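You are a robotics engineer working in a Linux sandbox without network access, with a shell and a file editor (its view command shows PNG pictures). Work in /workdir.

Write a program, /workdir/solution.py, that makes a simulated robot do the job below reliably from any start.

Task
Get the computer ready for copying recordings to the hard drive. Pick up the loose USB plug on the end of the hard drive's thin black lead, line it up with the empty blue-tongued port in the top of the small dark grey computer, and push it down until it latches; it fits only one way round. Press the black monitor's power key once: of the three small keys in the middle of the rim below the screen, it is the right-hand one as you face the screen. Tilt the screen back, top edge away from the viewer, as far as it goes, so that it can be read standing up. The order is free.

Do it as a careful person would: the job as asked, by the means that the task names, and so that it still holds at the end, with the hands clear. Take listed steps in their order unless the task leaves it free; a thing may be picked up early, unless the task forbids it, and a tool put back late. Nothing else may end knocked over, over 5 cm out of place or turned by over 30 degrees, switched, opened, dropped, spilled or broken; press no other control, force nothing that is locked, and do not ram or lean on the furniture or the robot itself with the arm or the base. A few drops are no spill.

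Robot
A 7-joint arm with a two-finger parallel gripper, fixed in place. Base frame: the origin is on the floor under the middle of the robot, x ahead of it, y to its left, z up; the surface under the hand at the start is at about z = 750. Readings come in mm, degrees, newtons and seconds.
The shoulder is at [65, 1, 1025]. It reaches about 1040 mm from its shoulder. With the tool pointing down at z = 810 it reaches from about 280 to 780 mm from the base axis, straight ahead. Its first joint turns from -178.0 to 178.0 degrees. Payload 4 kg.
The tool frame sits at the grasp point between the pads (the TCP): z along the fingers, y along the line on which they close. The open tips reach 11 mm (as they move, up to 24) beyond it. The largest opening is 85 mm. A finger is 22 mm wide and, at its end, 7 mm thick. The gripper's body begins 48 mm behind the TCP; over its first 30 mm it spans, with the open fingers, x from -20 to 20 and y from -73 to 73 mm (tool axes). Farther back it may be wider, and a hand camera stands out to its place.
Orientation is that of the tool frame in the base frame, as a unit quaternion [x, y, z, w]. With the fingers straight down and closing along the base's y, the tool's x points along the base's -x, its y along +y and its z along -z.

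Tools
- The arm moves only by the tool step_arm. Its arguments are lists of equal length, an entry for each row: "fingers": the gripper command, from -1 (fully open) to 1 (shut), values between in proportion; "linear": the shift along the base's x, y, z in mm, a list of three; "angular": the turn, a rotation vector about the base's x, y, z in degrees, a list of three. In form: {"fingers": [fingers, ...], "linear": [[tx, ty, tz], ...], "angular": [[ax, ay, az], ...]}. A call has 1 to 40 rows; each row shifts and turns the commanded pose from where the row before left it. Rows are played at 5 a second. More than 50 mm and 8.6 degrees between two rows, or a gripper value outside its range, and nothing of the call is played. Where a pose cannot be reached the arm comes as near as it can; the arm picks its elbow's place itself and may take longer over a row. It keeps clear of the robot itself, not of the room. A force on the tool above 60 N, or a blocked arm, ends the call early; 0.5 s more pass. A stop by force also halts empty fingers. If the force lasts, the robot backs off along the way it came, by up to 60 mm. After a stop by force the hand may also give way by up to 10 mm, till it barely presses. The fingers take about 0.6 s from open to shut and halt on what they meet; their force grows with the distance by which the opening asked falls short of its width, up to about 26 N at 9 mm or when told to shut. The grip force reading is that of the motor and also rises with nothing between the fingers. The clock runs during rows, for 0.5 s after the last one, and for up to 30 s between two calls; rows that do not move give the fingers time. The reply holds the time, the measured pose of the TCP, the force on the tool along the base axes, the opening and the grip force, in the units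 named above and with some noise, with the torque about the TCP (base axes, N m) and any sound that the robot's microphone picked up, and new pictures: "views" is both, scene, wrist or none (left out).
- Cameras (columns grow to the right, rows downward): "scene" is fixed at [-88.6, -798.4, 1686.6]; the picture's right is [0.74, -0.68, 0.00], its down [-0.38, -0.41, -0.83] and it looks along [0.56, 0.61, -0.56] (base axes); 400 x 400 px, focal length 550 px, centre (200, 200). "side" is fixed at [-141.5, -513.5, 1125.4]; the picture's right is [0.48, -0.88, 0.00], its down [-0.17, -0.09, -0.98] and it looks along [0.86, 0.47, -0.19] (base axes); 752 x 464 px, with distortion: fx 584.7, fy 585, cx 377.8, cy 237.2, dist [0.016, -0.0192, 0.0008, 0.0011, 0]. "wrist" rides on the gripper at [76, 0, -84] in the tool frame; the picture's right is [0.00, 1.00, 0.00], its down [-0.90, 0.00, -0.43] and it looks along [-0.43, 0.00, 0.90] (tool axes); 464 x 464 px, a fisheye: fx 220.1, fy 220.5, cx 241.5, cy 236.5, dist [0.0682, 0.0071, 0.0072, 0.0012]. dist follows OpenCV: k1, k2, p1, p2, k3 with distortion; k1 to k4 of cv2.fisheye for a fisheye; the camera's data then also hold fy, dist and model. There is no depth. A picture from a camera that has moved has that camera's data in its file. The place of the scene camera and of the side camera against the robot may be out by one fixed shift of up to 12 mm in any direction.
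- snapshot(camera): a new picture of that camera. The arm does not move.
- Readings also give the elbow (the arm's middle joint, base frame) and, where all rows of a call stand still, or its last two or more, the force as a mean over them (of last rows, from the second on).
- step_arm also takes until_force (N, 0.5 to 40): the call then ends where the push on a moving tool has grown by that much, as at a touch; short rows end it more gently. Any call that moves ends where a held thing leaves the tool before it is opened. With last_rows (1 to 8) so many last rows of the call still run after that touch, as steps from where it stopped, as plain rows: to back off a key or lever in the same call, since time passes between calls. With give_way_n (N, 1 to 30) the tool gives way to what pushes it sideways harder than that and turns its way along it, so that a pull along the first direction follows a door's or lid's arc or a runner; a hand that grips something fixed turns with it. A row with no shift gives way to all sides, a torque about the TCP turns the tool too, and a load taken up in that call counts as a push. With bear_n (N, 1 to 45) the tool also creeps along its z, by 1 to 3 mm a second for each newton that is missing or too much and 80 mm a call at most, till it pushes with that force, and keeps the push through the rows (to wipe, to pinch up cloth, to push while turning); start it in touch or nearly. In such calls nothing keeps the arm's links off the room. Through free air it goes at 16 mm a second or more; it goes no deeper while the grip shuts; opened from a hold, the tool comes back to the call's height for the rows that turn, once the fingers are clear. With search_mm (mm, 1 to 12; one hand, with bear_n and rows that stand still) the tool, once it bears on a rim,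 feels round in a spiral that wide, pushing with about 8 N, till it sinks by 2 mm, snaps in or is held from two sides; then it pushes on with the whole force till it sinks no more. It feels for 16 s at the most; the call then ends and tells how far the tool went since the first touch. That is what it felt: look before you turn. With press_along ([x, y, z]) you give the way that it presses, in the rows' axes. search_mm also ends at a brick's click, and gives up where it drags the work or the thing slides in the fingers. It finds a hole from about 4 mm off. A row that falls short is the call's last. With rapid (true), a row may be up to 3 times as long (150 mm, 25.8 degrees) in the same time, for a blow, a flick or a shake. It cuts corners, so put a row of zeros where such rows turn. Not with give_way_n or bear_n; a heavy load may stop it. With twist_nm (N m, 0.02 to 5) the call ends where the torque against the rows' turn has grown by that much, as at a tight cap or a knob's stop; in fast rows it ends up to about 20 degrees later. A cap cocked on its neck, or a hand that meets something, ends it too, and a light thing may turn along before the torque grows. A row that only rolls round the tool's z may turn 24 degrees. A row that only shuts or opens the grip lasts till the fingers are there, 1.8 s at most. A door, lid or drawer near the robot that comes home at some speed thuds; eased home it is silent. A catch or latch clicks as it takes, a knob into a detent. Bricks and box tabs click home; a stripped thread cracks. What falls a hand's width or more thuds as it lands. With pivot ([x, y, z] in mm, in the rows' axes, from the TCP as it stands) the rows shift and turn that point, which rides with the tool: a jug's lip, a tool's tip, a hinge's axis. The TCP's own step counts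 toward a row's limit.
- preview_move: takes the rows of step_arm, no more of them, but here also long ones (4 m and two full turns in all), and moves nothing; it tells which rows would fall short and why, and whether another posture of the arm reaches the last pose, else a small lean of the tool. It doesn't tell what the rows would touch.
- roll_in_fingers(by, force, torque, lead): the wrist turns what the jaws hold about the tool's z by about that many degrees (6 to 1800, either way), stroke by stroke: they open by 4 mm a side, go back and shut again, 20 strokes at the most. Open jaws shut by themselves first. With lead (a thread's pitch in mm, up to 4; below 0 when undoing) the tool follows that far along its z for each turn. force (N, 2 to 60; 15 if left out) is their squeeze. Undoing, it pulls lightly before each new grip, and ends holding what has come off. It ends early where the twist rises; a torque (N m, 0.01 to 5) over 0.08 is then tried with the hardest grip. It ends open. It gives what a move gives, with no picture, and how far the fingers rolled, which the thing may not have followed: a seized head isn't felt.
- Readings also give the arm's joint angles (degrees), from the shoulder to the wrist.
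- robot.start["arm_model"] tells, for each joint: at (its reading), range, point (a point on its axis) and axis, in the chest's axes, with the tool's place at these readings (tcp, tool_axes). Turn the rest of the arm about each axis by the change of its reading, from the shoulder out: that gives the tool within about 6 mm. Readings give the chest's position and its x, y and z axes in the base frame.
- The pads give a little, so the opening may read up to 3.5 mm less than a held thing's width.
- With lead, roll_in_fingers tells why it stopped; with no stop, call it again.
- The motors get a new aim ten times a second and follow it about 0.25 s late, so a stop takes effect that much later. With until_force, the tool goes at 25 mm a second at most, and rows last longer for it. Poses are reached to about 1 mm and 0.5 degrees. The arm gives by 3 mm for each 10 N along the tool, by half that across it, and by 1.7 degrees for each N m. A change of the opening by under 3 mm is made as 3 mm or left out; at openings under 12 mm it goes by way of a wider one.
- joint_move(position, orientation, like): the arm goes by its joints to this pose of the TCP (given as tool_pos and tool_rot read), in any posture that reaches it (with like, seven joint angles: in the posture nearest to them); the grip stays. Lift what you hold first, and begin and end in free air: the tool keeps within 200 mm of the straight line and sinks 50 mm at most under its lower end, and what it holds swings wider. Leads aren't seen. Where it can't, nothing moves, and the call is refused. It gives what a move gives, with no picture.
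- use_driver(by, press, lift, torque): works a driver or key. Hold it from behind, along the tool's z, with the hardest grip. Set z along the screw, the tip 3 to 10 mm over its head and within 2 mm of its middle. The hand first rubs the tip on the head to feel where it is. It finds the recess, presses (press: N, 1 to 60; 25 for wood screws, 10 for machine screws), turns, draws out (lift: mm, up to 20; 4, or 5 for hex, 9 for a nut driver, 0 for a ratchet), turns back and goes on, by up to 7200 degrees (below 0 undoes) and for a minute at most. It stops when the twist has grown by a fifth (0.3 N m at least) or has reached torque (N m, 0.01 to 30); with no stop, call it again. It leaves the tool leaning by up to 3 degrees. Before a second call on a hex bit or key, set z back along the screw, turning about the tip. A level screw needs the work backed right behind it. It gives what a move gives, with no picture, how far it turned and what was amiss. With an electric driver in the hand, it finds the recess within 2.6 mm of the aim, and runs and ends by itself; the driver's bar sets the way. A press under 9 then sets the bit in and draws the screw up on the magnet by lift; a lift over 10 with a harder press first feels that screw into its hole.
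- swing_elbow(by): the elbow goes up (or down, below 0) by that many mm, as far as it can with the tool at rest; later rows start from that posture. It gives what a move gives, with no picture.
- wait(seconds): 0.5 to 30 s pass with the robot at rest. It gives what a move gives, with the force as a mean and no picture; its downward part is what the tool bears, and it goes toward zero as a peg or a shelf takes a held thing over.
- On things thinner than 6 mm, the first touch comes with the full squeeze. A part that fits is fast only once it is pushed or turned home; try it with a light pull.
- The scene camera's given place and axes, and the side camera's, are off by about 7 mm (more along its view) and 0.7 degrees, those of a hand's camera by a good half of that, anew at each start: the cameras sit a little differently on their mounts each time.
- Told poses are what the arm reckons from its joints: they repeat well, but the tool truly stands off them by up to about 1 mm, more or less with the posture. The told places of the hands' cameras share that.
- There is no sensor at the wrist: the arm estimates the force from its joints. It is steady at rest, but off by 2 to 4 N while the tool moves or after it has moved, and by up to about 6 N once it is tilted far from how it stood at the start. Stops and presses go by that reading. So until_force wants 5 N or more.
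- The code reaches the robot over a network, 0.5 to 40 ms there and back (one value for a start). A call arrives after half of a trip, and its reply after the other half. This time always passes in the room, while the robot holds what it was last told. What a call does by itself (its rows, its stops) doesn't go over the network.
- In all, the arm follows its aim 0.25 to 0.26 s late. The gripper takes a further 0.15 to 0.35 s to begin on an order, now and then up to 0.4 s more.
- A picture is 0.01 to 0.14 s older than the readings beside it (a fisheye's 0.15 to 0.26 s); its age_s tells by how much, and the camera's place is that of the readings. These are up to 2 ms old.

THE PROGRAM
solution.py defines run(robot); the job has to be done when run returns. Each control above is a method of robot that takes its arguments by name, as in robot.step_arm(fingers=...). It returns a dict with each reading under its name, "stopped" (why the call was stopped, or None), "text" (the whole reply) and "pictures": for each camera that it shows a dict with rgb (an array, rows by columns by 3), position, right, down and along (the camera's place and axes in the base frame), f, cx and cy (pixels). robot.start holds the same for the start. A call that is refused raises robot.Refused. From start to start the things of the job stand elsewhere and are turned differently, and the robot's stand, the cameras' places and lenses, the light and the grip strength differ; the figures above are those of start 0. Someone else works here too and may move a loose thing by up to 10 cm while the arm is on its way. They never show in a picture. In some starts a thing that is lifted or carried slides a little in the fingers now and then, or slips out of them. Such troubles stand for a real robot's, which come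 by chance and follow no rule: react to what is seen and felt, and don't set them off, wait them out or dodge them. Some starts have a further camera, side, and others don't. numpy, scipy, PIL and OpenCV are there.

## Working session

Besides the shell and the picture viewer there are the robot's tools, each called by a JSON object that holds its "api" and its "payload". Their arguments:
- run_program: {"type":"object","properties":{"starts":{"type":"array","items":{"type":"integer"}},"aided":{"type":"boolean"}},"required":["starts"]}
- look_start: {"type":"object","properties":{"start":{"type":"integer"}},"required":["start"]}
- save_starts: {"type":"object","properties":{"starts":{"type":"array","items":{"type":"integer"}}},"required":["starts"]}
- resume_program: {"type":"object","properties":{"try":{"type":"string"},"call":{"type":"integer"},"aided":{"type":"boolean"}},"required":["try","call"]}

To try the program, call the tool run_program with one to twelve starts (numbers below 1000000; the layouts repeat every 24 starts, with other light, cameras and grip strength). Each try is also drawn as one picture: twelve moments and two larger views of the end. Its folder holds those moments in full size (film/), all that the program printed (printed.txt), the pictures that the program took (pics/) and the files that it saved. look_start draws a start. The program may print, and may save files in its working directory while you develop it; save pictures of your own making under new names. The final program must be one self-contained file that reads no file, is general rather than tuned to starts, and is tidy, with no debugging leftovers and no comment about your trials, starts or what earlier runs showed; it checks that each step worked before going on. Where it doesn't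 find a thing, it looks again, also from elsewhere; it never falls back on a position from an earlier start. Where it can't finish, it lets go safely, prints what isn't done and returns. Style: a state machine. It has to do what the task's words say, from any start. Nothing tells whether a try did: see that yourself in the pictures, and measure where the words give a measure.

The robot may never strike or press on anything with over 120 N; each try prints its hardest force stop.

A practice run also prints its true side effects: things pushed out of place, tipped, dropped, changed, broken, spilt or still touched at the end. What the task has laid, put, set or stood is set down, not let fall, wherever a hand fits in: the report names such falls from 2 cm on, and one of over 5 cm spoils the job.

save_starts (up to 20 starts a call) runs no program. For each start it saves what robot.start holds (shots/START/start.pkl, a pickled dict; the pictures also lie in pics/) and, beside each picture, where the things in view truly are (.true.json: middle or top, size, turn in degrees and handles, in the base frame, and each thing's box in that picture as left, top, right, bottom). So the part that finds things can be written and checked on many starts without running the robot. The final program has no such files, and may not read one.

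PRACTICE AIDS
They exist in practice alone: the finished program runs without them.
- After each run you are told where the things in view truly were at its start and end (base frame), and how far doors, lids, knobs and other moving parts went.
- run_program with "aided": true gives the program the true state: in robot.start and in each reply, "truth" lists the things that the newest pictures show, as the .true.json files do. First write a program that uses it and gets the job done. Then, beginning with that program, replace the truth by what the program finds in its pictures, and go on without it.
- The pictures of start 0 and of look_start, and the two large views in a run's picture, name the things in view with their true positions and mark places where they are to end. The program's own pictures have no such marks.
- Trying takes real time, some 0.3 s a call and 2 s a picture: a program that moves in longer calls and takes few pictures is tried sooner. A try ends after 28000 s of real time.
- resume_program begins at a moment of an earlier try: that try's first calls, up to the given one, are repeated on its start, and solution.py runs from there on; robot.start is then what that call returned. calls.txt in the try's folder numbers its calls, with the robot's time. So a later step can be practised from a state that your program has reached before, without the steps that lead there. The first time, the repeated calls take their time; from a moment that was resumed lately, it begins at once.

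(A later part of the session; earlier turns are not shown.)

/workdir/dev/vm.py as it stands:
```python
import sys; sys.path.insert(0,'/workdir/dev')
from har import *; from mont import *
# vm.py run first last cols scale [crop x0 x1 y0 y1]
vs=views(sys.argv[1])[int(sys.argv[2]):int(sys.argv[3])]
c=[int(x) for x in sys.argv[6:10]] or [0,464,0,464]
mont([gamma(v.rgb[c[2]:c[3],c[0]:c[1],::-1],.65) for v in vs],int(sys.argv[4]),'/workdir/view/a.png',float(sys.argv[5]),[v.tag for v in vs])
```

{"api": "resume_program", "payload": {"try": "022_start3", "call": 32, "aided": true}}

```text
start 3: the program ran to its end; ended at 225 s after 95 calls; force stops 0; side effects: none; picture: runs/024_start3/film.png
truly, at the start (base frame, mm): hard drive plug middle [442.0, -159.0, 757.0], turned 33.0 degrees; small computer middle [881.0, 111.0, 815.0], turned -98.0 degrees; monitor power key middle [621.0, -348.0, 820.0], slid to -0.0 (shut 0.0, open 1.0); monitor screen middle [636.0, -334.0, 962.0], turned to 0.0 degrees (shut -15.0, open 4.0); hard drive lead middle [540.0, -27.0, 753.0]
truly, at the end (base frame, mm): hard drive plug middle [400.0, 133.0, 758.0], turned 162.0 degrees; small computer middle [881.0, 111.0, 815.0], turned -98.0 degrees; monitor power key middle [621.0, -348.0, 820.0], slid to -0.0 (shut 0.0, open 1.0); monitor screen middle [636.0, -334.0, 962.0], turned to 0.0 degrees (shut -15.0, open 4.0); hard drive lead middle [519.0, 48.0, 753.0]; external hard drive middle [690.0, -25.0, 758.0], turned -90.0 degrees; capo lever middle [739.0, 265.0, 755.0], turned to 0.0 degrees (shut 0.0, open -24.0); ukulele capo middle [732.0, 292.0, 755.0], turned -90.0 degrees; side cutting pliers middle [352.0, -279.0, 757.0], turned -90.0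 degrees; pliers handle middle [433.0, -278.0, 758.0], turned to -0.0 degrees (shut 0.0, open 62.0); tuner display middle [516.0, -295.0, 800.0], turned to -0.0 degrees (shut -150.0, open 150.0)
truly, parts that move: monitor power key slides from 0 (shut) to 1 (open) mm: -0 at the start, -0 to -0 on the way, -0 at the end; monitor screen turns from -15 (shut) to 4 (open) degrees: 0 at the start, 0 to 0 on the way, 0 at the end; capo lever turns from 0 (shut) to -24 (open) degrees: 0 at the start, 0 to 0 on the way, 0 at the end; pliers handle turns from 0 (shut) to 62 (open) degrees: -0 at the start, -0 to -0 on the way, -0 at the end; tuner display turns from -150 (shut) to 150 (open) degrees: -0 at the start, -0 to -0 on the way, -0 at the end; mahogany ukulele c string tuning peg turns from 0 (shut) to 360 (open) degrees: -0 at the start, -0 to -0 on the way, -0 at the end; tuner clip lever turns from -3 (shut) to 20 (open) degrees: -3.3 at the start, -3.3 to -3.3 on the way, -3.3 at the end; mahogany ukulele g string tuning peg turns from 0 (shut) to 360 (open) degrees: -0 at the start, -0 to -0 on the way, -0 at the end
```

```bash
cd /workdir && grep -E "PIC|FIND|TRUTH|RES|ATT|edge|stopped" runs/024_start3/log.txt | cut -c1-172 | awk '/stopped/{print;next}/step_/{printf "%s %s %s %s %s %s %s ",$6,$8,$9,$10,$11,$12,$13; next}{print}'; python3 dev/vm.py 024_start3 0 42 10 1.2 180 310 160 320
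```

```text
ATTEMPT 0 15.9
835.3] [-1.3, -0.3, 0.0] o 15.7 0.1     TRUTH [423.0, 138.0, 757.0] [750.0, 765.0] [76.2 -1.1 77.9]
    FIND 2.17 [421.8 138.5 765. ] 108
777.6] [0.1, -1.9, 6.0] o 15.9 1.2     TRUTH [416.0, 135.0, 757.0] [750.0, 764.0] [-3.4  0.4 24.1]
B edge [423.78288098 133.95690929 752.50661749]
774.6] [0.8, -2.1, 4.0] o 15.9 0.1     TRUTH [415.0, 136.0, 756.0] [749.0, 763.0] [-4.6 -0.4 18.6]
RESULT 15.9 0.20000000000004547
774.5] [-2.5, -1.9, 18.1] o 15.9 31.0     TRUTH [415.0, 136.0, 756.0] [749.0, 763.0] [-4.7  0.1 18.5]
RESULT2 15.9 0.10000000000002274
827.3] [-0.6, -0.1, -1.3] o 15.9 31.7     TRUTH [415.0, 136.0, 809.0] [801.0, 817.0] [-4.5 -0.4 18.3]
ATTEMPT 2 15.9
833.4] [0.0, -0.9, 0.4] o 15.7 0.0     TRUTH [420.0, 136.0, 757.0] [750.0, 765.0] [77.8  2.5 76.6]
    FIND 2.24 [419.9 137.  765. ] 92
777.9] [4.6, -1.7, 8.3] o 15.7 0.6     TRUTH [414.0, 136.0, 757.0] [750.0, 765.0] [-3.5  0.3 24.1]
B edge [421.1814159  132.72974619 752.73360719]
774.5] [3.4, -0.5, 1.5] o 15.9 0.7     TRUTH [411.0, 137.0, 755.0] [750.0, 760.0] [-4.6  0.4 19.5]
RESULT 15.9 -0.10000000000002274
774.2] [-0.5, -1.6, 17.5] o 15.9 30.6     TRUTH [410.0, 136.0, 755.0] [750.0, 760.0] [-3.8  0.  19.2]
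RESULT2 15.9 -0.1999999999999318
827.2] [0.8, 0.1, -1.2] o 15.9 30.2     TRUTH [410.0, 136.0, 808.0] [803.0, 813.0] [-4.   0.1 19.2]
ATTEMPT -2 15.9
834.1] [-0.9, -2.0, 0.6] o 15.7 0.0     TRUTH [414.0, 136.0, 757.0] [750.0, 765.0] [77.1  6.1 77.1]
    FIND 2.23 [414.2 136.5 765. ] 82
778.7] [-2.7, -0.9, 6.2] o 16.5 3.0     TRUTH [406.0, 137.0, 757.0] [750.0, 764.0] [-4.   1.3 25.9]
B edge [414.11977924 131.83249536 753.64020888]
775.5] [0.2, -1.0, 0.2] o 15.9 1.4     TRUTH [409.0, 136.0, 755.0] [750.0, 761.0] [-3.3  0.3 20.5]
RESULT 15.9 1.1000000000000227
774.1] [-3.6, -0.9, 19.6] o 15.7 35.0     TRUTH [409.0, 137.0, 755.0] [750.0, 760.0] [-4.2  0.4 19.1]
RESULT2 15.7 -0.2999999999999545
826.5] [0.2, -0.8, -2.2] o 15.7 34.4     TRUTH [408.0, 136.0, 807.0] [802.0, 811.0] [-3.8  0.7 19.5]
ATTEMPT 1 15.6
834.2] [0.2, -1.1, 0.1] o 15.1 0.1     TRUTH [411.0, 135.0, 757.0] [750.0, 765.0] [77.9  2.  77.2]
    FIND 2.23 [411.1 136.  765. ] 76
777.4] [0.9, -2.1, 8.6] o 15.7 1.0     TRUTH [404.0, 137.0, 757.0] [750.0, 764.0] [-3.8  0.7 23.9]
B edge [409.96040641 131.58708661 752.35823355]
774.5] [-0.6, -0.1, 0.4] o 15.1 0.7     TRUTH [402.0, 137.0, 755.0] [750.0, 759.0] [-3.4  0.7 19.5]
RESULT 15.1 0.20000000000004547
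774.4] [-3.8, -1.7, 17.8] o 15.1 32.6     TRUTH [402.0, 137.0, 754.0] [750.0, 759.0] [-3.4  0.8 20.4]
RESULT2 15.1 0.0
826.8] [-1.4, -1.1, -0.4] o 15.1 32.6     TRUTH [402.0, 137.0, 807.0] [802.0, 812.0] [-3.5  0.2 19.8]
ATTEMPT -1 15.6
833.4] [-0.6, -1.2, 1.4] o 15.9 0.0     TRUTH [403.0, 135.0, 758.0] [750.0, 765.0] [79.3  7.  75.3]
    FIND 2.15 [403.5 135.6 765. ] 74
777.5] [-2.1, -0.2, 7.3] o 16.5 1.7     TRUTH [395.0, 137.0, 757.0] [750.0, 764.0] [-3.7  1.5 24.6]
B edge [401.8616257  131.24852492 752.48793221]
774.5] [1.0, -0.6, -0.1] o 16.7 1.3     TRUTH [396.0, 136.0, 756.0] [750.0, 763.0] [-3.4  0.6 18.5]
RESULT 16.5 0.20000000000004547
774.4] [-2.0, -2.8, 17.3] o 16.5 28.6     TRUTH [396.0, 136.0, 756.0] [750.0, 763.0] [-3.3  0.6 18.4]
RESULT2 16.5 0.0
827.0] [-1.1, -0.1, -1.0] o 15.7 26.0     TRUTH [396.0, 136.0, 809.0] [804.0, 814.0] [-3.1  0.5 18. ]
```

View /workdir/view/a.png

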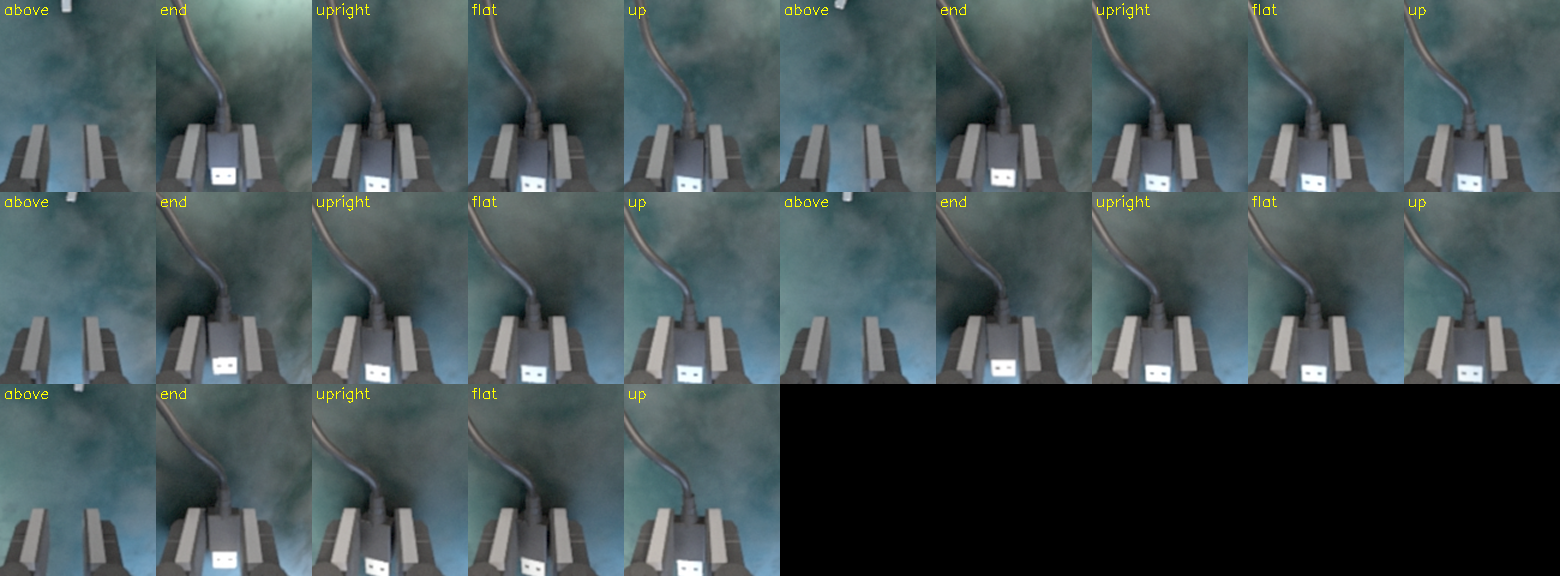

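```bash
cd /workdir && ls && wc -l src/*.py dev/*.py
```

```text
dev
pics
runs
shots
solution.py
src
start0
view
   90 src/10_base.py
  134 src/20_arm.py
   94 src/25_plan.py
   60 src/40_plug.py
   65 dev/cal.py
   28 dev/cal2.py
   29 dev/cal3.py
    3 dev/core.py
   52 dev/exp008.py
   49 dev/exp013.py
   32 dev/exp021.py
   57 dev/exp022.py
   51 dev/geo.py
   33 dev/grip.py
   62 dev/grip2.py
   31 dev/grip3.py
   31 dev/har.py
   25 dev/kin.py
   36 dev/lib.py
   19 dev/mont.py
   12 dev/ov.py
    7 dev/pm.py
    9 dev/summ.py
   18 dev/t1.py
   17 dev/t2.py
    8 dev/t3.py
    6 dev/vm.py
   25 dev/wc.py
 1083 total
```

```bash
cd /workdir && cat src/10_base.py src/20_arm.py
```

```text
import itertools

import cv2
import numpy as np
from scipy import ndimage
from scipy.optimize import least_squares, minimize
from scipy.spatial.transform import Rotation

UP = np.array([0.0, 0.0, 1.0])
DESK = 750.0


# ---------------------------------------------------------------- geometry

def unit(v):
    v = np.asarray(v, float)
    return v / np.linalg.norm(v)


def level(v):
    """The horizontal part of a vector."""
    return np.asarray(v, float) * [1, 1, 0]


def heading(deg):
    return np.array([np.cos(np.radians(deg)), np.sin(np.radians(deg)), 0.0])


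def azimuth(v):
    return np.degrees(np.arctan2(v[1], v[0]))


def turn(axis, deg):
    return Rotation.from_rotvec(unit(axis) * np.radians(deg)).as_matrix()


def frame(z, x):
    """Tool axes (as columns) with the fingers along z and the camera on the side x."""
    z = unit(z)
    x = unit(np.asarray(x, float) - z * np.dot(x, z))
    return np.column_stack([x, np.cross(z, x), z])


def leaning(az, lean):
    """Tool axes that point down, raised by `lean` degrees toward `az`, with the camera on top."""
    return turn(heading(az - 90), lean) @ frame(-UP, heading(az))


def corners(*spans):
    return np.array(list(itertools.product(*spans)), float)


# ---------------------------------------------------------------- cameras

class View:
    """A fisheye picture together with the place and the axes of its camera."""

    def __init__(self, picture, position, axes):
        self.rgb = picture["rgb"]
        self.focal = np.array([picture["f"], picture["fy"]])
        self.centre = np.array([picture["cx"], picture["cy"]]) - 0.5
        self.dist = picture["dist"]
        self.position, self.axes = position, axes

    def project(self, points):
        q = (np.asarray(points, float) - self.position) @ self.axes
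        r = np.hypot(q[..., 0], q[..., 1]) + 1e-9
        a = np.arctan2(r, q[..., 2])
        k, s = self.dist, a * a
        bent = a * (1 + s * (k[0] + s * (k[1] + s * (k[2] + s * k[3]))))
        return self.centre + self.focal * q[..., :2] * (bent / r)[..., None]

    def sample(self, image, points):
        """The values of an image of this view at an array (rows, columns, 3) of points."""
        uv = self.project(points).astype(np.float32)
        return cv2.remap(image, uv[..., 0], uv[..., 1], cv2.INTER_LINEAR)

    def pixel_size(self, point):
        return np.linalg.norm(point - self.position) / self.focal[0]


def plane_grid(centre, half, step, ex=(1, 0, 0), ey=(0, 1, 0)):
    """Points of a square patch; columns run along ex and rows along ey."""
    n = int(round(half / step))
    s = np.arange(-n, n + 1) * step
    return centre + s[None, :, None] * np.asarray(ex) + s[:, None, None] * np.asarray(ey)


def blur(image, sigma):
    return cv2.GaussianBlur(image, (0, 0), sigma)


# ---------------------------------------------------------------- the arm and its camera

class Trouble(Exception):
    """A step did not work out as it should."""


# The hand camera's nominal mount, and four holes in the open fingers' links (tool frame).
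MOUNT = np.array([76.0, 0.0, -84.0])
MOUNT_AXES = turn([0, 1, 0], -25.5) @ np.array([[0, -1, 0], [1, 0, 0], [0, 0, 1.0]])
LINK_HOLES = np.array([[18, -29.95, -54], [18, -24.2, -60.65], [18, 29.95, -54], [18, 24.2, -60.65]])


def calibrate(picture):
    """The hand camera's true place and axes in the tool frame, from where it sees the holes."""
    def mounted(error):
        twist = Rotation.from_rotvec(np.radians(error[3:])).as_matrix()
        return View(picture, MOUNT + error[:3], MOUNT_AXES @ twist)

    grey = np.log(picture["rgb"].astype(np.float32).mean(2) + 8)
    dark = blur(grey, 4.5) - blur(grey, 1.8)
    across = np.arange(-14, 14.1, 0.7)
    shifts = corners(across, across, np.arange(-24, 24.1, 1.5)) @ MOUNT_AXES.T
    uv = mounted(np.zeros(6)).project(LINK_HOLES - shifts[:, None])
    depth = ndimage.map_coordinates(dark, [uv[..., 1], uv[..., 0]], order=1)
    seen = []
    for u, v in np.rint(uv[(np.minimum(depth, 0.15).sum(1) + depth.min(1)).argmax()]).astype(int):
        row, col = np.unravel_index(dark[v - 4:v + 5, u - 4:u + 5].argmax(), (9, 9))
        u, v = u + col - 4, v + row - 4
        seen.append([u + summit(dark[v, u - 1:u + 2]), v + summit(dark[v - 1:v + 2, u])])
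    fit = least_squares(lambda e: np.r_[(mounted(e).project(LINK_HOLES) - seen).ravel() / 0.4,
                                        e[3:] / 0.25], np.zeros(6))
    camera = mounted(fit.x)
    return camera.position, camera.axes


def summit(three):
    """Where the parabola through three neighbouring values peaks, counted from the middle one."""
    a, b, c = three
    return float(np.clip(0.5 * (a - c) / min(a - 2 * b + c, -1e-9), -1, 1))


class Arm:
    """Moves to absolute poses and keeps the latest readings."""

    def __init__(self, robot):
        self.robot, self.reply, self.fingers = robot, robot.start, -1.0
        self.mount = MOUNT, MOUNT_AXES
        self.planner = Planner(robot.start)
        self.aim = self.position, self.axes

    @property
    def position(self):
        return np.array(self.reply["tool_pos"], float)

    @property
    def axes(self):
        return Rotation.from_quat(self.reply["tool_rot"]).as_matrix()

    @property
    def joints(self):
        return np.array(self.reply["joint angles"], float)

    @property
    def opening(self):
        return self.reply["opening"]

    def rows(self, linear, angular, **options):
        self.reply = self.robot.step_arm(
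            fingers=[self.fingers] * len(linear), linear=np.asarray(linear).tolist(),
            angular=np.asarray(angular).tolist(), **options)
        position, axes = self.aim
        for spin in Rotation.from_rotvec(np.radians(angular)).as_matrix():
            axes = spin @ axes
        self.aim = position + np.sum(linear, 0), axes
        if self.reply["stopped"] or "bear_n" in options or np.linalg.norm(self.aim[0] - self.position) > 8:
            self.aim = self.position, self.axes
        return self.reply["stopped"]

    def hold(self, count, **options):
        return self.rows(np.zeros((count, 3)), np.zeros((count, 3)), **options)

    def move(self, position=None, axes=None, step=35.0, **options):
        """A straight move; returns why it was stopped, or None."""
        self.aim = (self.aim[0] + self.position) / 2, self.axes
        shift = np.zeros(3) if position is None else position - self.aim[0]
        spin = np.zeros(3) if axes is None else np.degrees(
            Rotation.from_matrix(axes @ self.aim[1].T).as_rotvec())
        count = int(max(np.linalg.norm(shift) / step, np.linalg.norm(spin) / 6)) + 1
        for done in range(0, count, 40):
            n = min(40, count - done)
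            if self.rows([shift / count] * n, [spin / count] * n, **options):
                break
        return self.reply["stopped"]

    def go(self, position=None, axes=None, step=35.0):
        """A move through free air that has to arrive."""
        stopped = self.move(position, axes, step)
        if stopped:
            raise Trouble(stopped)
        if position is not None and np.linalg.norm(position - self.position) > 8:
            raise Trouble("a pose is out of reach")

    def follow(self, goal, position, axes):
        """Goes by the joints to the posture `goal`, which reaches the given pose."""
        count = int(np.abs(goal - self.joints).max() / 60) + 1
        for k, joints in enumerate(np.linspace(self.joints, goal, count + 1)[1:], 1):
            place, turned = (position, axes) if k == count else self.planner.forward(joints)[:2]
            self.reply = self.robot.joint_move(
                position=place.tolist(), like=joints.tolist(),
                orientation=Rotation.from_matrix(turned).as_quat().tolist())
            self.aim = self.position, self.axes
            if self.reply["stopped"]:
                raise Trouble(self.reply["stopped"])

    def travel(self, position, axes, stray=np.inf):
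        """Goes to a pose on a free way that strays no more than so far from the straight one."""
        for goal in self.planner.postures(position, axes, self.joints):
            if self.planner.is_free(self.joints, goal) and self.planner.stray(self.joints, goal) < stray:
                return self.follow(goal, position, axes)
        raise Trouble("no free way to a pose")

    def grip(self, opening, count=5):
        self.fingers = 1 - 2 * opening / 85
        return self.hold(count)

    def picture(self):
        self.hold(3, views="wrist")
        return self.reply["pictures"]["wrist"]

    def look(self):
        picture = self.picture()
        return View(picture, self.position + self.axes @ self.mount[0], self.axes @ self.mount[1])
```

```bash
cd /workdir && cat src/25_plan.py src/40_plug.py dev/core.py dev/har.py dev/vm.py
```

```text
# ---------------------------------------------------------------- postures and clearance

# Balls (tool frame, radius) that cover the wrist, the gripper and the camera.
HAND_BALLS = np.array([[0, 0, -250, 50], [0, 0, -190, 48], [0, 0, -135, 46], [0, 0, -90, 42],
                       [60, 28, -160, 30], [60, -28, -160, 30], [80, 0, -90, 24], [-46, 0, -128, 26],
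                       [0, 42, -58, 24], [0, -42, -58, 24], [0, 20, -10, 16], [0, -20, -10, 16]], float)


class Box:
    """An upright obstacle."""

    def __init__(self, centre, yaw, size):
        self.centre, self.half = np.asarray(centre, float), np.asarray(size) / 2
        self.axes = turn(UP, yaw)

    def distance(self, points):
        beyond = np.abs((points - self.centre) @ self.axes) - self.half
        return np.linalg.norm(np.maximum(beyond, 0), axis=-1)


class Planner:
    """Finds postures of the arm, and ways between them, that keep clear of the known obstacles."""

    def __init__(self, start):
        model, chest = start["arm_model"], np.array(start["chest position"])
        self.zero, self.limits = np.array(model["at"]), np.array(model["range"])
        self.pivots = np.array(model["point"]) + chest
        self.hinges = np.array([unit(a) for a in model["axis"]])
        self.tcp, self.tool = np.array(model["tcp"]) + chest, np.array(model["tool_axes"]).T
        self.obstacles = {}

    def forward(self, joints):
        """The TCP, the tool's axes, and a point on and the direction of each joint's axis."""
        turns = Rotation.from_rotvec(self.hinges * np.radians(joints - self.zero)[:, None]).as_matrix()
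        spin, shift, pivots, hinges = np.eye(3), np.zeros(3), [], []
        for pivot, hinge, local in zip(self.pivots, self.hinges, turns):
            pivots.append(spin @ pivot + shift)
            hinges.append(spin @ hinge)
            shift, spin = shift + spin @ (pivot - local @ pivot), spin @ local
        return spin @ self.tcp + shift, spin @ self.tool, np.array(pivots), np.array(hinges)

    def solve(self, position, axes, seed):
        """The posture near `seed`, with the same third joint, that reaches a pose; or None."""
        joints, free = np.array(seed, float), [0, 1, 3, 4, 5, 6]
        for _ in range(40):
            tcp, tool, pivots, hinges = self.forward(joints)
            error = np.r_[(position - tcp) / 300, cv2.Rodrigues(axes @ tool.T)[0].ravel()]
            if np.linalg.norm(error) < 2e-3:
                joints = (joints + 180) % 360 - 180
                return joints if self.slack(joints) > 0 else None
            jacobian = np.vstack([np.cross(hinges, tcp - pivots).T / 300, hinges.T])[:, free]
            change = jacobian.T @ np.linalg.solve(jacobian @ jacobian.T + 1e-3 * np.eye(6), error)
            joints[free] += np.degrees(change) * min(1, 0.5 / np.abs(change).max())
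        return None

    def slack(self, joints):
        """Degrees left to the nearest joint limit, the straight elbow counting as one."""
        return min((joints - self.limits[:, 0]).min(), (self.limits[:, 1] - joints).min(), joints[3] - 12)

    def clearance(self, joints):
        tcp, tool, pivots, _ = self.forward(joints)
        links = np.vstack([np.linspace(pivots[1], pivots[3], 7)[3:], np.linspace(pivots[3], pivots[5], 6)])
        centres = np.vstack([links, tcp + HAND_BALLS[:, :3] @ tool.T])
        radii = np.r_[np.full(len(links), 55.0), HAND_BALLS[:, 3]]
        gaps = [(box.distance(centres) - radii).min() for box in self.obstacles.values()]
        return min(gaps + [(centres[:, 2] - radii - DESK)[radii > 20].min()])

    def postures(self, position, axes, near):
        """Postures for a pose, the roomiest and nearest to `near` first."""
        found = []
        swing = azimuth(position - 310 * axes[:, 2] - self.pivots[1])
        for third, bend in itertools.product((0, -20, 20, -45, 45), (60, -40)):
            joints = self.solve(position, axes, [swing + third / 2, 35, third, 100, 0, bend, 0])
            if joints is not None and self.clearance(joints) > 0:
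                cost = (abs(third) + 0.1 * np.abs(joints - near).sum() + 2 * max(20 - abs(joints[5]), 0)
                        + max(abs(joints[4]) - 80, 0)
                        + 4 * max(25 - self.slack(joints), 0) + 2 * max(40 - self.clearance(joints), 0))
                found.append((cost, joints))
        return [joints for _, joints in sorted(found, key=lambda f: f[0])]

    def is_free(self, a, b):
        count = int(np.abs(b - a).max() / 4) + 2
        least = min(self.clearance(a), self.clearance(b), 25) - 5
        return all(self.clearance(joints) >= least for joints in np.linspace(a, b, count))

    def stray(self, a, b):
        """How far the tool leaves the straight way (mm, and a mm for each degree of needless turn)."""
        poses = [self.forward(joints)[:2] for joints in np.linspace(a, b, 9)]
        places = np.array([pose[0] for pose in poses])
        turns = Rotation.from_matrix([pose[1] for pose in poses])
        needless = (turns[1:] * turns[:-1].inv()).magnitude().sum() - (turns[-1] * turns[0].inv()).magnitude()
        return np.linalg.norm(places - np.linspace(places[0], places[-1], 9), axis=1).max() + np.degrees(needless)


# ---------------------------------------------------------------- finding the plug

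PLUG_MIDDLE = 22.0          # from the tip to the middle of the body


def plug_top(on_edge):
    return DESK + (15.0 if on_edge else 8.0)


def tones(view):
    """Log brightness, and how much redder than green, of each pixel."""
    rgb = np.log(view.rgb.astype(np.float32) + 12)
    return np.dstack([rgb.mean(2), blur(rgb[..., 0] - rgb[..., 1], 0.7)])


def plug_match(view, image, centre, half, step, yaw, on_edge, parts=False):
    """For each place of a patch turned to `yaw`: how clearly a plug's outline shows there."""
    body, shell = (4.0, 2.4) if on_edge else (7.5, 6.0)
    margin = int(40 / step)
    grid = plane_grid(centre, half + margin * step, step, heading(yaw), heading(yaw + 90))
    grain = view.pixel_size(centre)
    patch = blur(view.sample(image, grid), max(0.5 * grain / step, 0.6))
    across, along = (g * max(grain, 1.0) / step for g in np.gradient(patch, axis=(0, 1)))
    size = len(grid) - 2 * margin

    def mean(values, length, width, s, w):
        box = cv2.blur(values, (int(length / step) // 2 * 2 + 1, int(width / step) // 2 * 2 + 1))
        shift = np.float32([[1, 0, -margin - (s + PLUG_MIDDLE) / step], [0, 1, -margin - w / step]])
        return cv2.warpAffine(box, shift, (size, size))

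    def grey_edge(inward):
        return np.hypot(inward[..., 0], 3 * np.maximum(inward[..., 1], 0))

    def bright_edge(inward):
        return np.maximum(inward[..., 0], -0.3 * inward[..., 0])

    edges = [bright_edge(-mean(along, 0, 2 * shell - 1, 0, 0)),
             bright_edge(mean(along, 0, 2 * shell - 1, -12, 0)),
             grey_edge(mean(along, 0, 2 * body - 1, -33, 0))]
    for side in (-1, 1):
        edges += [grey_edge(-side * mean(across, 18, 0, -22.5, side * body)),
                  bright_edge(-side * mean(across, 9, 0, -6, side * shell)),
                  grey_edge(-side * mean(across, 9, 0, -39, side * 2.5))]
    rough = np.hypot(across[..., 0], along[..., 0])
    around = [mean(rough, 8, 20, 9, 0)] + [mean(rough, 36, 5, -18, s * (body + 11)) for s in (-1, 1)]
    if parts: return np.array(edges+around)
    return np.mean(np.log(np.array(edges) + 0.01), 0) - np.log(np.mean(around, 0) + 0.02)


def best_plug(views, centre, half, step, yaws, on_edge):
    """The best match over several views: its score, the middle of the plug's top and its yaw."""
    centre = level(centre) + plug_top(on_edge) * UP
    images = [tones(v) for v in views]
    score = np.array([np.mean([plug_match(v, i, centre, half, step, yaw, on_edge)
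                               for v, i in zip(views, images)], 0) for yaw in yaws])
    k, row, col = np.unravel_index(score.argmax(), score.shape)
    grid = plane_grid(centre, half, step, heading(yaws[k]), heading(yaws[k] + 90))
    return score[k, row, col], grid[row, col], yaws[k]
"""Loads the pieces in src/ as one namespace (dev only)."""
import glob as _g
for _f in sorted(_g.glob('/workdir/src/*.py')): exec(compile(open(_f).read(),_f,'exec'))
"""Dev harness: logs every call, records views."""
import sys,pickle; sys.path.insert(0,'/workdir/dev')
import numpy as np
SKIP=('time','tool_pos','tool_rot','contact_force','ft_torque','opening','finger_force','joint angles','elbow','chest position','chest axes',"joints allow a turn about the tool's z of",'mean force')
def LOG(*a):
    with open('log.txt','a') as f: print(*a,file=f)
class Spy:
    def __init__(s,r): s.r=r; s.start=r.start; s.Refused=r.Refused; s.n=0; s.last=r.start; s.T={t['name']:t for t in r.start.get('truth',[])}
    def __getattr__(s,k):
        f=getattr(s.r,k)
        def g(**a):
            l=f(**a)
            if k=='preview_move': return l
            s.n+=1
            for t in l.get('truth',[]): s.T[t['name']]=t
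            if 'tool_pos' in l:
                s.last=l
                ex=[x for x in l['text'].split('\n') if x.split(':')[0] not in SKIP and 'picture' not in x]
                LOG(s.n,k[:5],l['time'],l['tool_pos'],'F',l['contact_force'],'o',l['opening'],l['finger_force'],'q',[round(x) for x in l['joint angles']],l['stopped'] or '',ex or '','PIC' if l.get('pictures') else '')
            return l
        return g
def keep(v,tag,spy=None):
    with open('views.pkl','ab') as f: pickle.dump((tag,v.rgb,v.focal,v.centre,v.dist,v.position,v.axes,dict(spy.T) if spy else {}),f)
    return v
def views(run):
    import core; out=[]
    with open(f'/workdir/runs/{run}/views.pkl','rb') as f:
        while True:
            try: t=pickle.load(f)
            except EOFError: return out
            v=core.View.__new__(core.View); v.tag,v.rgb,v.focal,v.centre,v.dist,v.position,v.axes,v.T=t; out.append(v)
import sys; sys.path.insert(0,'/workdir/dev')
from har import *; from mont import *
# vm.py run first last cols scale [crop x0 x1 y0 y1]
vs=views(sys.argv[1])[int(sys.argv[2]):int(sys.argv[3])]
c=[int(x) for x in sys.argv[6:10]] or [0,464,0,464]
mont([gamma(v.rgb[c[2]:c[3],c[0]:c[1],::-1],.65) for v in vs],int(sys.argv[4]),'/workdir/view/a.png',float(sys.argv[5]),[v.tag for v in vs])
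```

```bash
cd /workdir && cat dev/exp022.py; echo ------; cat solution.py
```

```text
import sys; sys.path.insert(0,'/workdir/dev')
from har import *
from core import *
DOWN=[0,0,-1]
def run(robot):
    robot=Spy(robot); a=Arm(robot); T=robot.T
    def tr(): LOG('    TRUTH',T['hard drive plug']['centre'],T['hard drive plug']['foot_top_z'],T.get('external hard drive',{}).get('centre'),(a.axes.T@(T['hard drive plug']['centre']-a.position)).round(1))
    def look(tag): v=keep(a.look(),tag,robot); tr(); return v
    def find(vs,c):
        s,m,y=best_plug(vs,c,40,1.0,np.arange(0,360,10),True); s,m,y=best_plug(vs,m,3,.5,y+np.arange(-10,11,2),True); LOG('    FIND',round(s,2),m.round(1),y)
        return level(m),y
    import geo
    pl=np.array(T['hard drive plug']['centre']); cc=T['small computer']; c=np.array(cc['centre'])
    ex=heading(cc['yaw']); ey=heading(cc['yaw']+90); port=c+65*UP-27.2*ex-69.5*ey
    h=max([-ex,ey],key=lambda v:v@port); flat=h@ey>.5
    p=a.position; p[2]=1240; a.go(p); a.mount=calibrate(a.picture()); pickle.dump(a.mount,open('mount.pkl','wb'))
    t=heading(185); R=leaning(5,28)
    a.planner.obstacles={'m':Box([646,-328,932],30.7,[40,446,366]),'c':Box(c,cc['yaw'],[170,220,130])}
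    a.travel(np.array([380,0,1240.]),leaning(0,0))
    ha=azimuth(h); Rv=leaning(ha,60)
    a.travel(port+100*UP-80*h,Rv); look('port1'); a.go(port+45*UP-20*h,Rv); look('port2'); a.go(port+100*UP-80*h,Rv)
    a.travel(np.array([400,-60,950.]),leaning(5,28)); a.grip(35,1)
    G=level(pl)+4*t+751.2*UP-R@[-11,0,24.5]
    a.travel(G-50*R[:,2],R); find([look('first')],pl)
    a.go(G,R,10); a.grip(0); look('held')
    a.go(G+50*UP,R,8)
    S=np.array([420,140,0.]); y2=130; t2=heading(y2); R2=leaning(y2+180,28)
    a.go(S+830*UP,R2,25); look('carried')
    a.go(S+(G[2]+12)*UP,R2,15); a.move(S+(G[2]+.5)*UP,R2,3,until_force=6); a.grip(30)
    a.go(a.position-50*R2[:,2],None,10); m,y=find([look('released')],S)
    t=heading(y); R=frame(-UP,-t); a.travel(m+835*UP+76*t,R); a.grip(16.3 if flat else 35)
    m,y=find([look('above')],m); t=heading(y); L=heading(y+90)
    if flat:
        b=90; g=16.3; R=frame(-np.cos(np.radians(30))*UP+.5*L,-t)
        P0=m-6*t+3.5*L+750*UP
        def P(th): return P0+15.8*(np.cos(np.radians(108-th))*L+np.sin(np.radians(108-th))*UP)-R@[0,g/2,24.4]
        a.go(P(0)+20*UP,R); a.go(P(0)+1*UP,R,6); a.hold(5,bear_n=8,press_along=DOWN)
        d=np.diff([P(th) for th in np.linspace(0,56,22)],axis=0)
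        a.rows(d,0*d,bear_n=8,press_along=DOWN); a.grip(0)
        cc_=a.position+a.axes@[0,0,24.4]
        a.go(level(cc_)+(757+24.4)*UP,frame(-UP,-t)); a.hold(8,bear_n=18,press_along=DOWN); look('flat')
        TIP=np.array([-28,0,a.position[2]-754])
    else:
        b=68; z=np.cos(np.radians(b))*t-np.sin(np.radians(b))*UP; R=frame(z,-UP)
        tip=m+PLUG_MIDDLE*t; G=tip-(14+22*np.sin(np.radians(b)))*t+751.2*UP-R@[11,0,24.5]
        a.go(G-30*z,R); a.go(G,R,8); a.grip(0); look('regrasp')
        TIP=a.axes.T@(tip+757.5*UP-a.position)
    LOG('TIP',TIP)
    a.go(a.position+80*UP,None,15); look('lifted')
    az=azimuth(port-[60,0,0]); Ri=leaning(ha,b)
    a.travel(np.array([60,0,900])+430*heading(az),leaning(az,0),60)
    a.go(np.array([60,0,960])+600*heading(az),leaning(az,b),20); look('pitched')
    a.go(port+25*UP-Ri@TIP,Ri,20); look('over'); robot.snapshot(camera='side')
    a.go(port+6*UP-Ri@TIP,Ri,10); look('near')
    a.move(port-12*UP-Ri@TIP,Ri,1,until_force=8); look('touch')
    a.hold(10,bear_n=20,search_mm=4,press_along=DOWN); look('searched'); robot.snapshot(camera='side'); LOG('tip',a.position+a.axes@TIP-port)
    a.grip(35); look('open'); a.go(a.position-60*a.axes[:,2],None,10); look('back'); a.go(a.position+60*UP-60*h,None,20); look('away')
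------
import sys; sys.path.insert(0,'/workdir/dev')
from har import *
from core import *
DOWN=[0,0,-1]
def run(robot):
    robot=Spy(robot); a=Arm(robot); T=robot.T
    a.mount=pickle.load(open('/workdir/runs/022_start3/mount.pkl','rb'))
    def tr(): LOG('    TRUTH',T['hard drive plug']['centre'],T['hard drive plug']['foot_top_z'],(a.axes.T@(T['hard drive plug']['centre']-a.position)).round(1))
    def look(tag): v=keep(a.look(),tag,robot); tr(); return v
    def find(vs,c):
        s,m,y=best_plug(vs,c,40,1.0,np.arange(0,360,10),True); s,m,y=best_plug(vs,m,3,.5,y+np.arange(-10,11,2),True); LOG('    FIND',round(s,2),m.round(1),y)
        return level(m),y
    m=np.array([422,138.,0]); y=108
    for e,g in ((0,15.9),(2,15.9),(-2,15.9),(1,15.6),(-1,15.6)):
        LOG('ATTEMPT',e,g)
        t=heading(y); a.grip(30,3); a.grip(g,1); a.go(m+835*UP+76*t,frame(-UP,-t)); m,y=find([look('above')],m)
        t=heading(y); L=heading(y+90); R=frame(-np.cos(np.radians(30))*UP+.5*L,-t)
        P0=m-5*t+(3.5+e)*L+750*UP
        def P(th): return P0+15.8*(np.cos(np.radians(108-th))*L+np.sin(np.radians(108-th))*UP)-R@[0,g/2,24.4]
        a.go(P(0)+20*UP,R); a.go(P(0)+1*UP,R,6); a.hold(5,bear_n=8,press_along=DOWN)
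        d=np.diff([P(th) for th in np.linspace(0,56,22)],axis=0)
        a.rows(d,0*d,bear_n=8,press_along=DOWN); look('end')
        B=a.axes@[0,-g/2,24.4]; LOG('B edge',a.position+B)
        a.rows([[0,0,0]]*10,[3*t]*10 if (turn(t,30)@R[:,2])[2]<-.99 else [-3*t]*10,pivot=B.tolist()); a.aim=a.position,a.axes; look('upright')
        a.grip(0); LOG('RESULT',a.opening,a.position[2]-774.4)
        a.hold(8,bear_n=18,press_along=DOWN); look('flat'); LOG('RESULT2',a.opening,a.position[2]-774.4)
        z=a.position[2]
        if a.opening>12:
            s=a.move(a.position+60*UP,None,15); look('up')
            if not s: a.move(level(a.position)+(z+2)*UP,None,15)
        a.grip(30); a.move(level(a.position)+830*UP,None,15)
```

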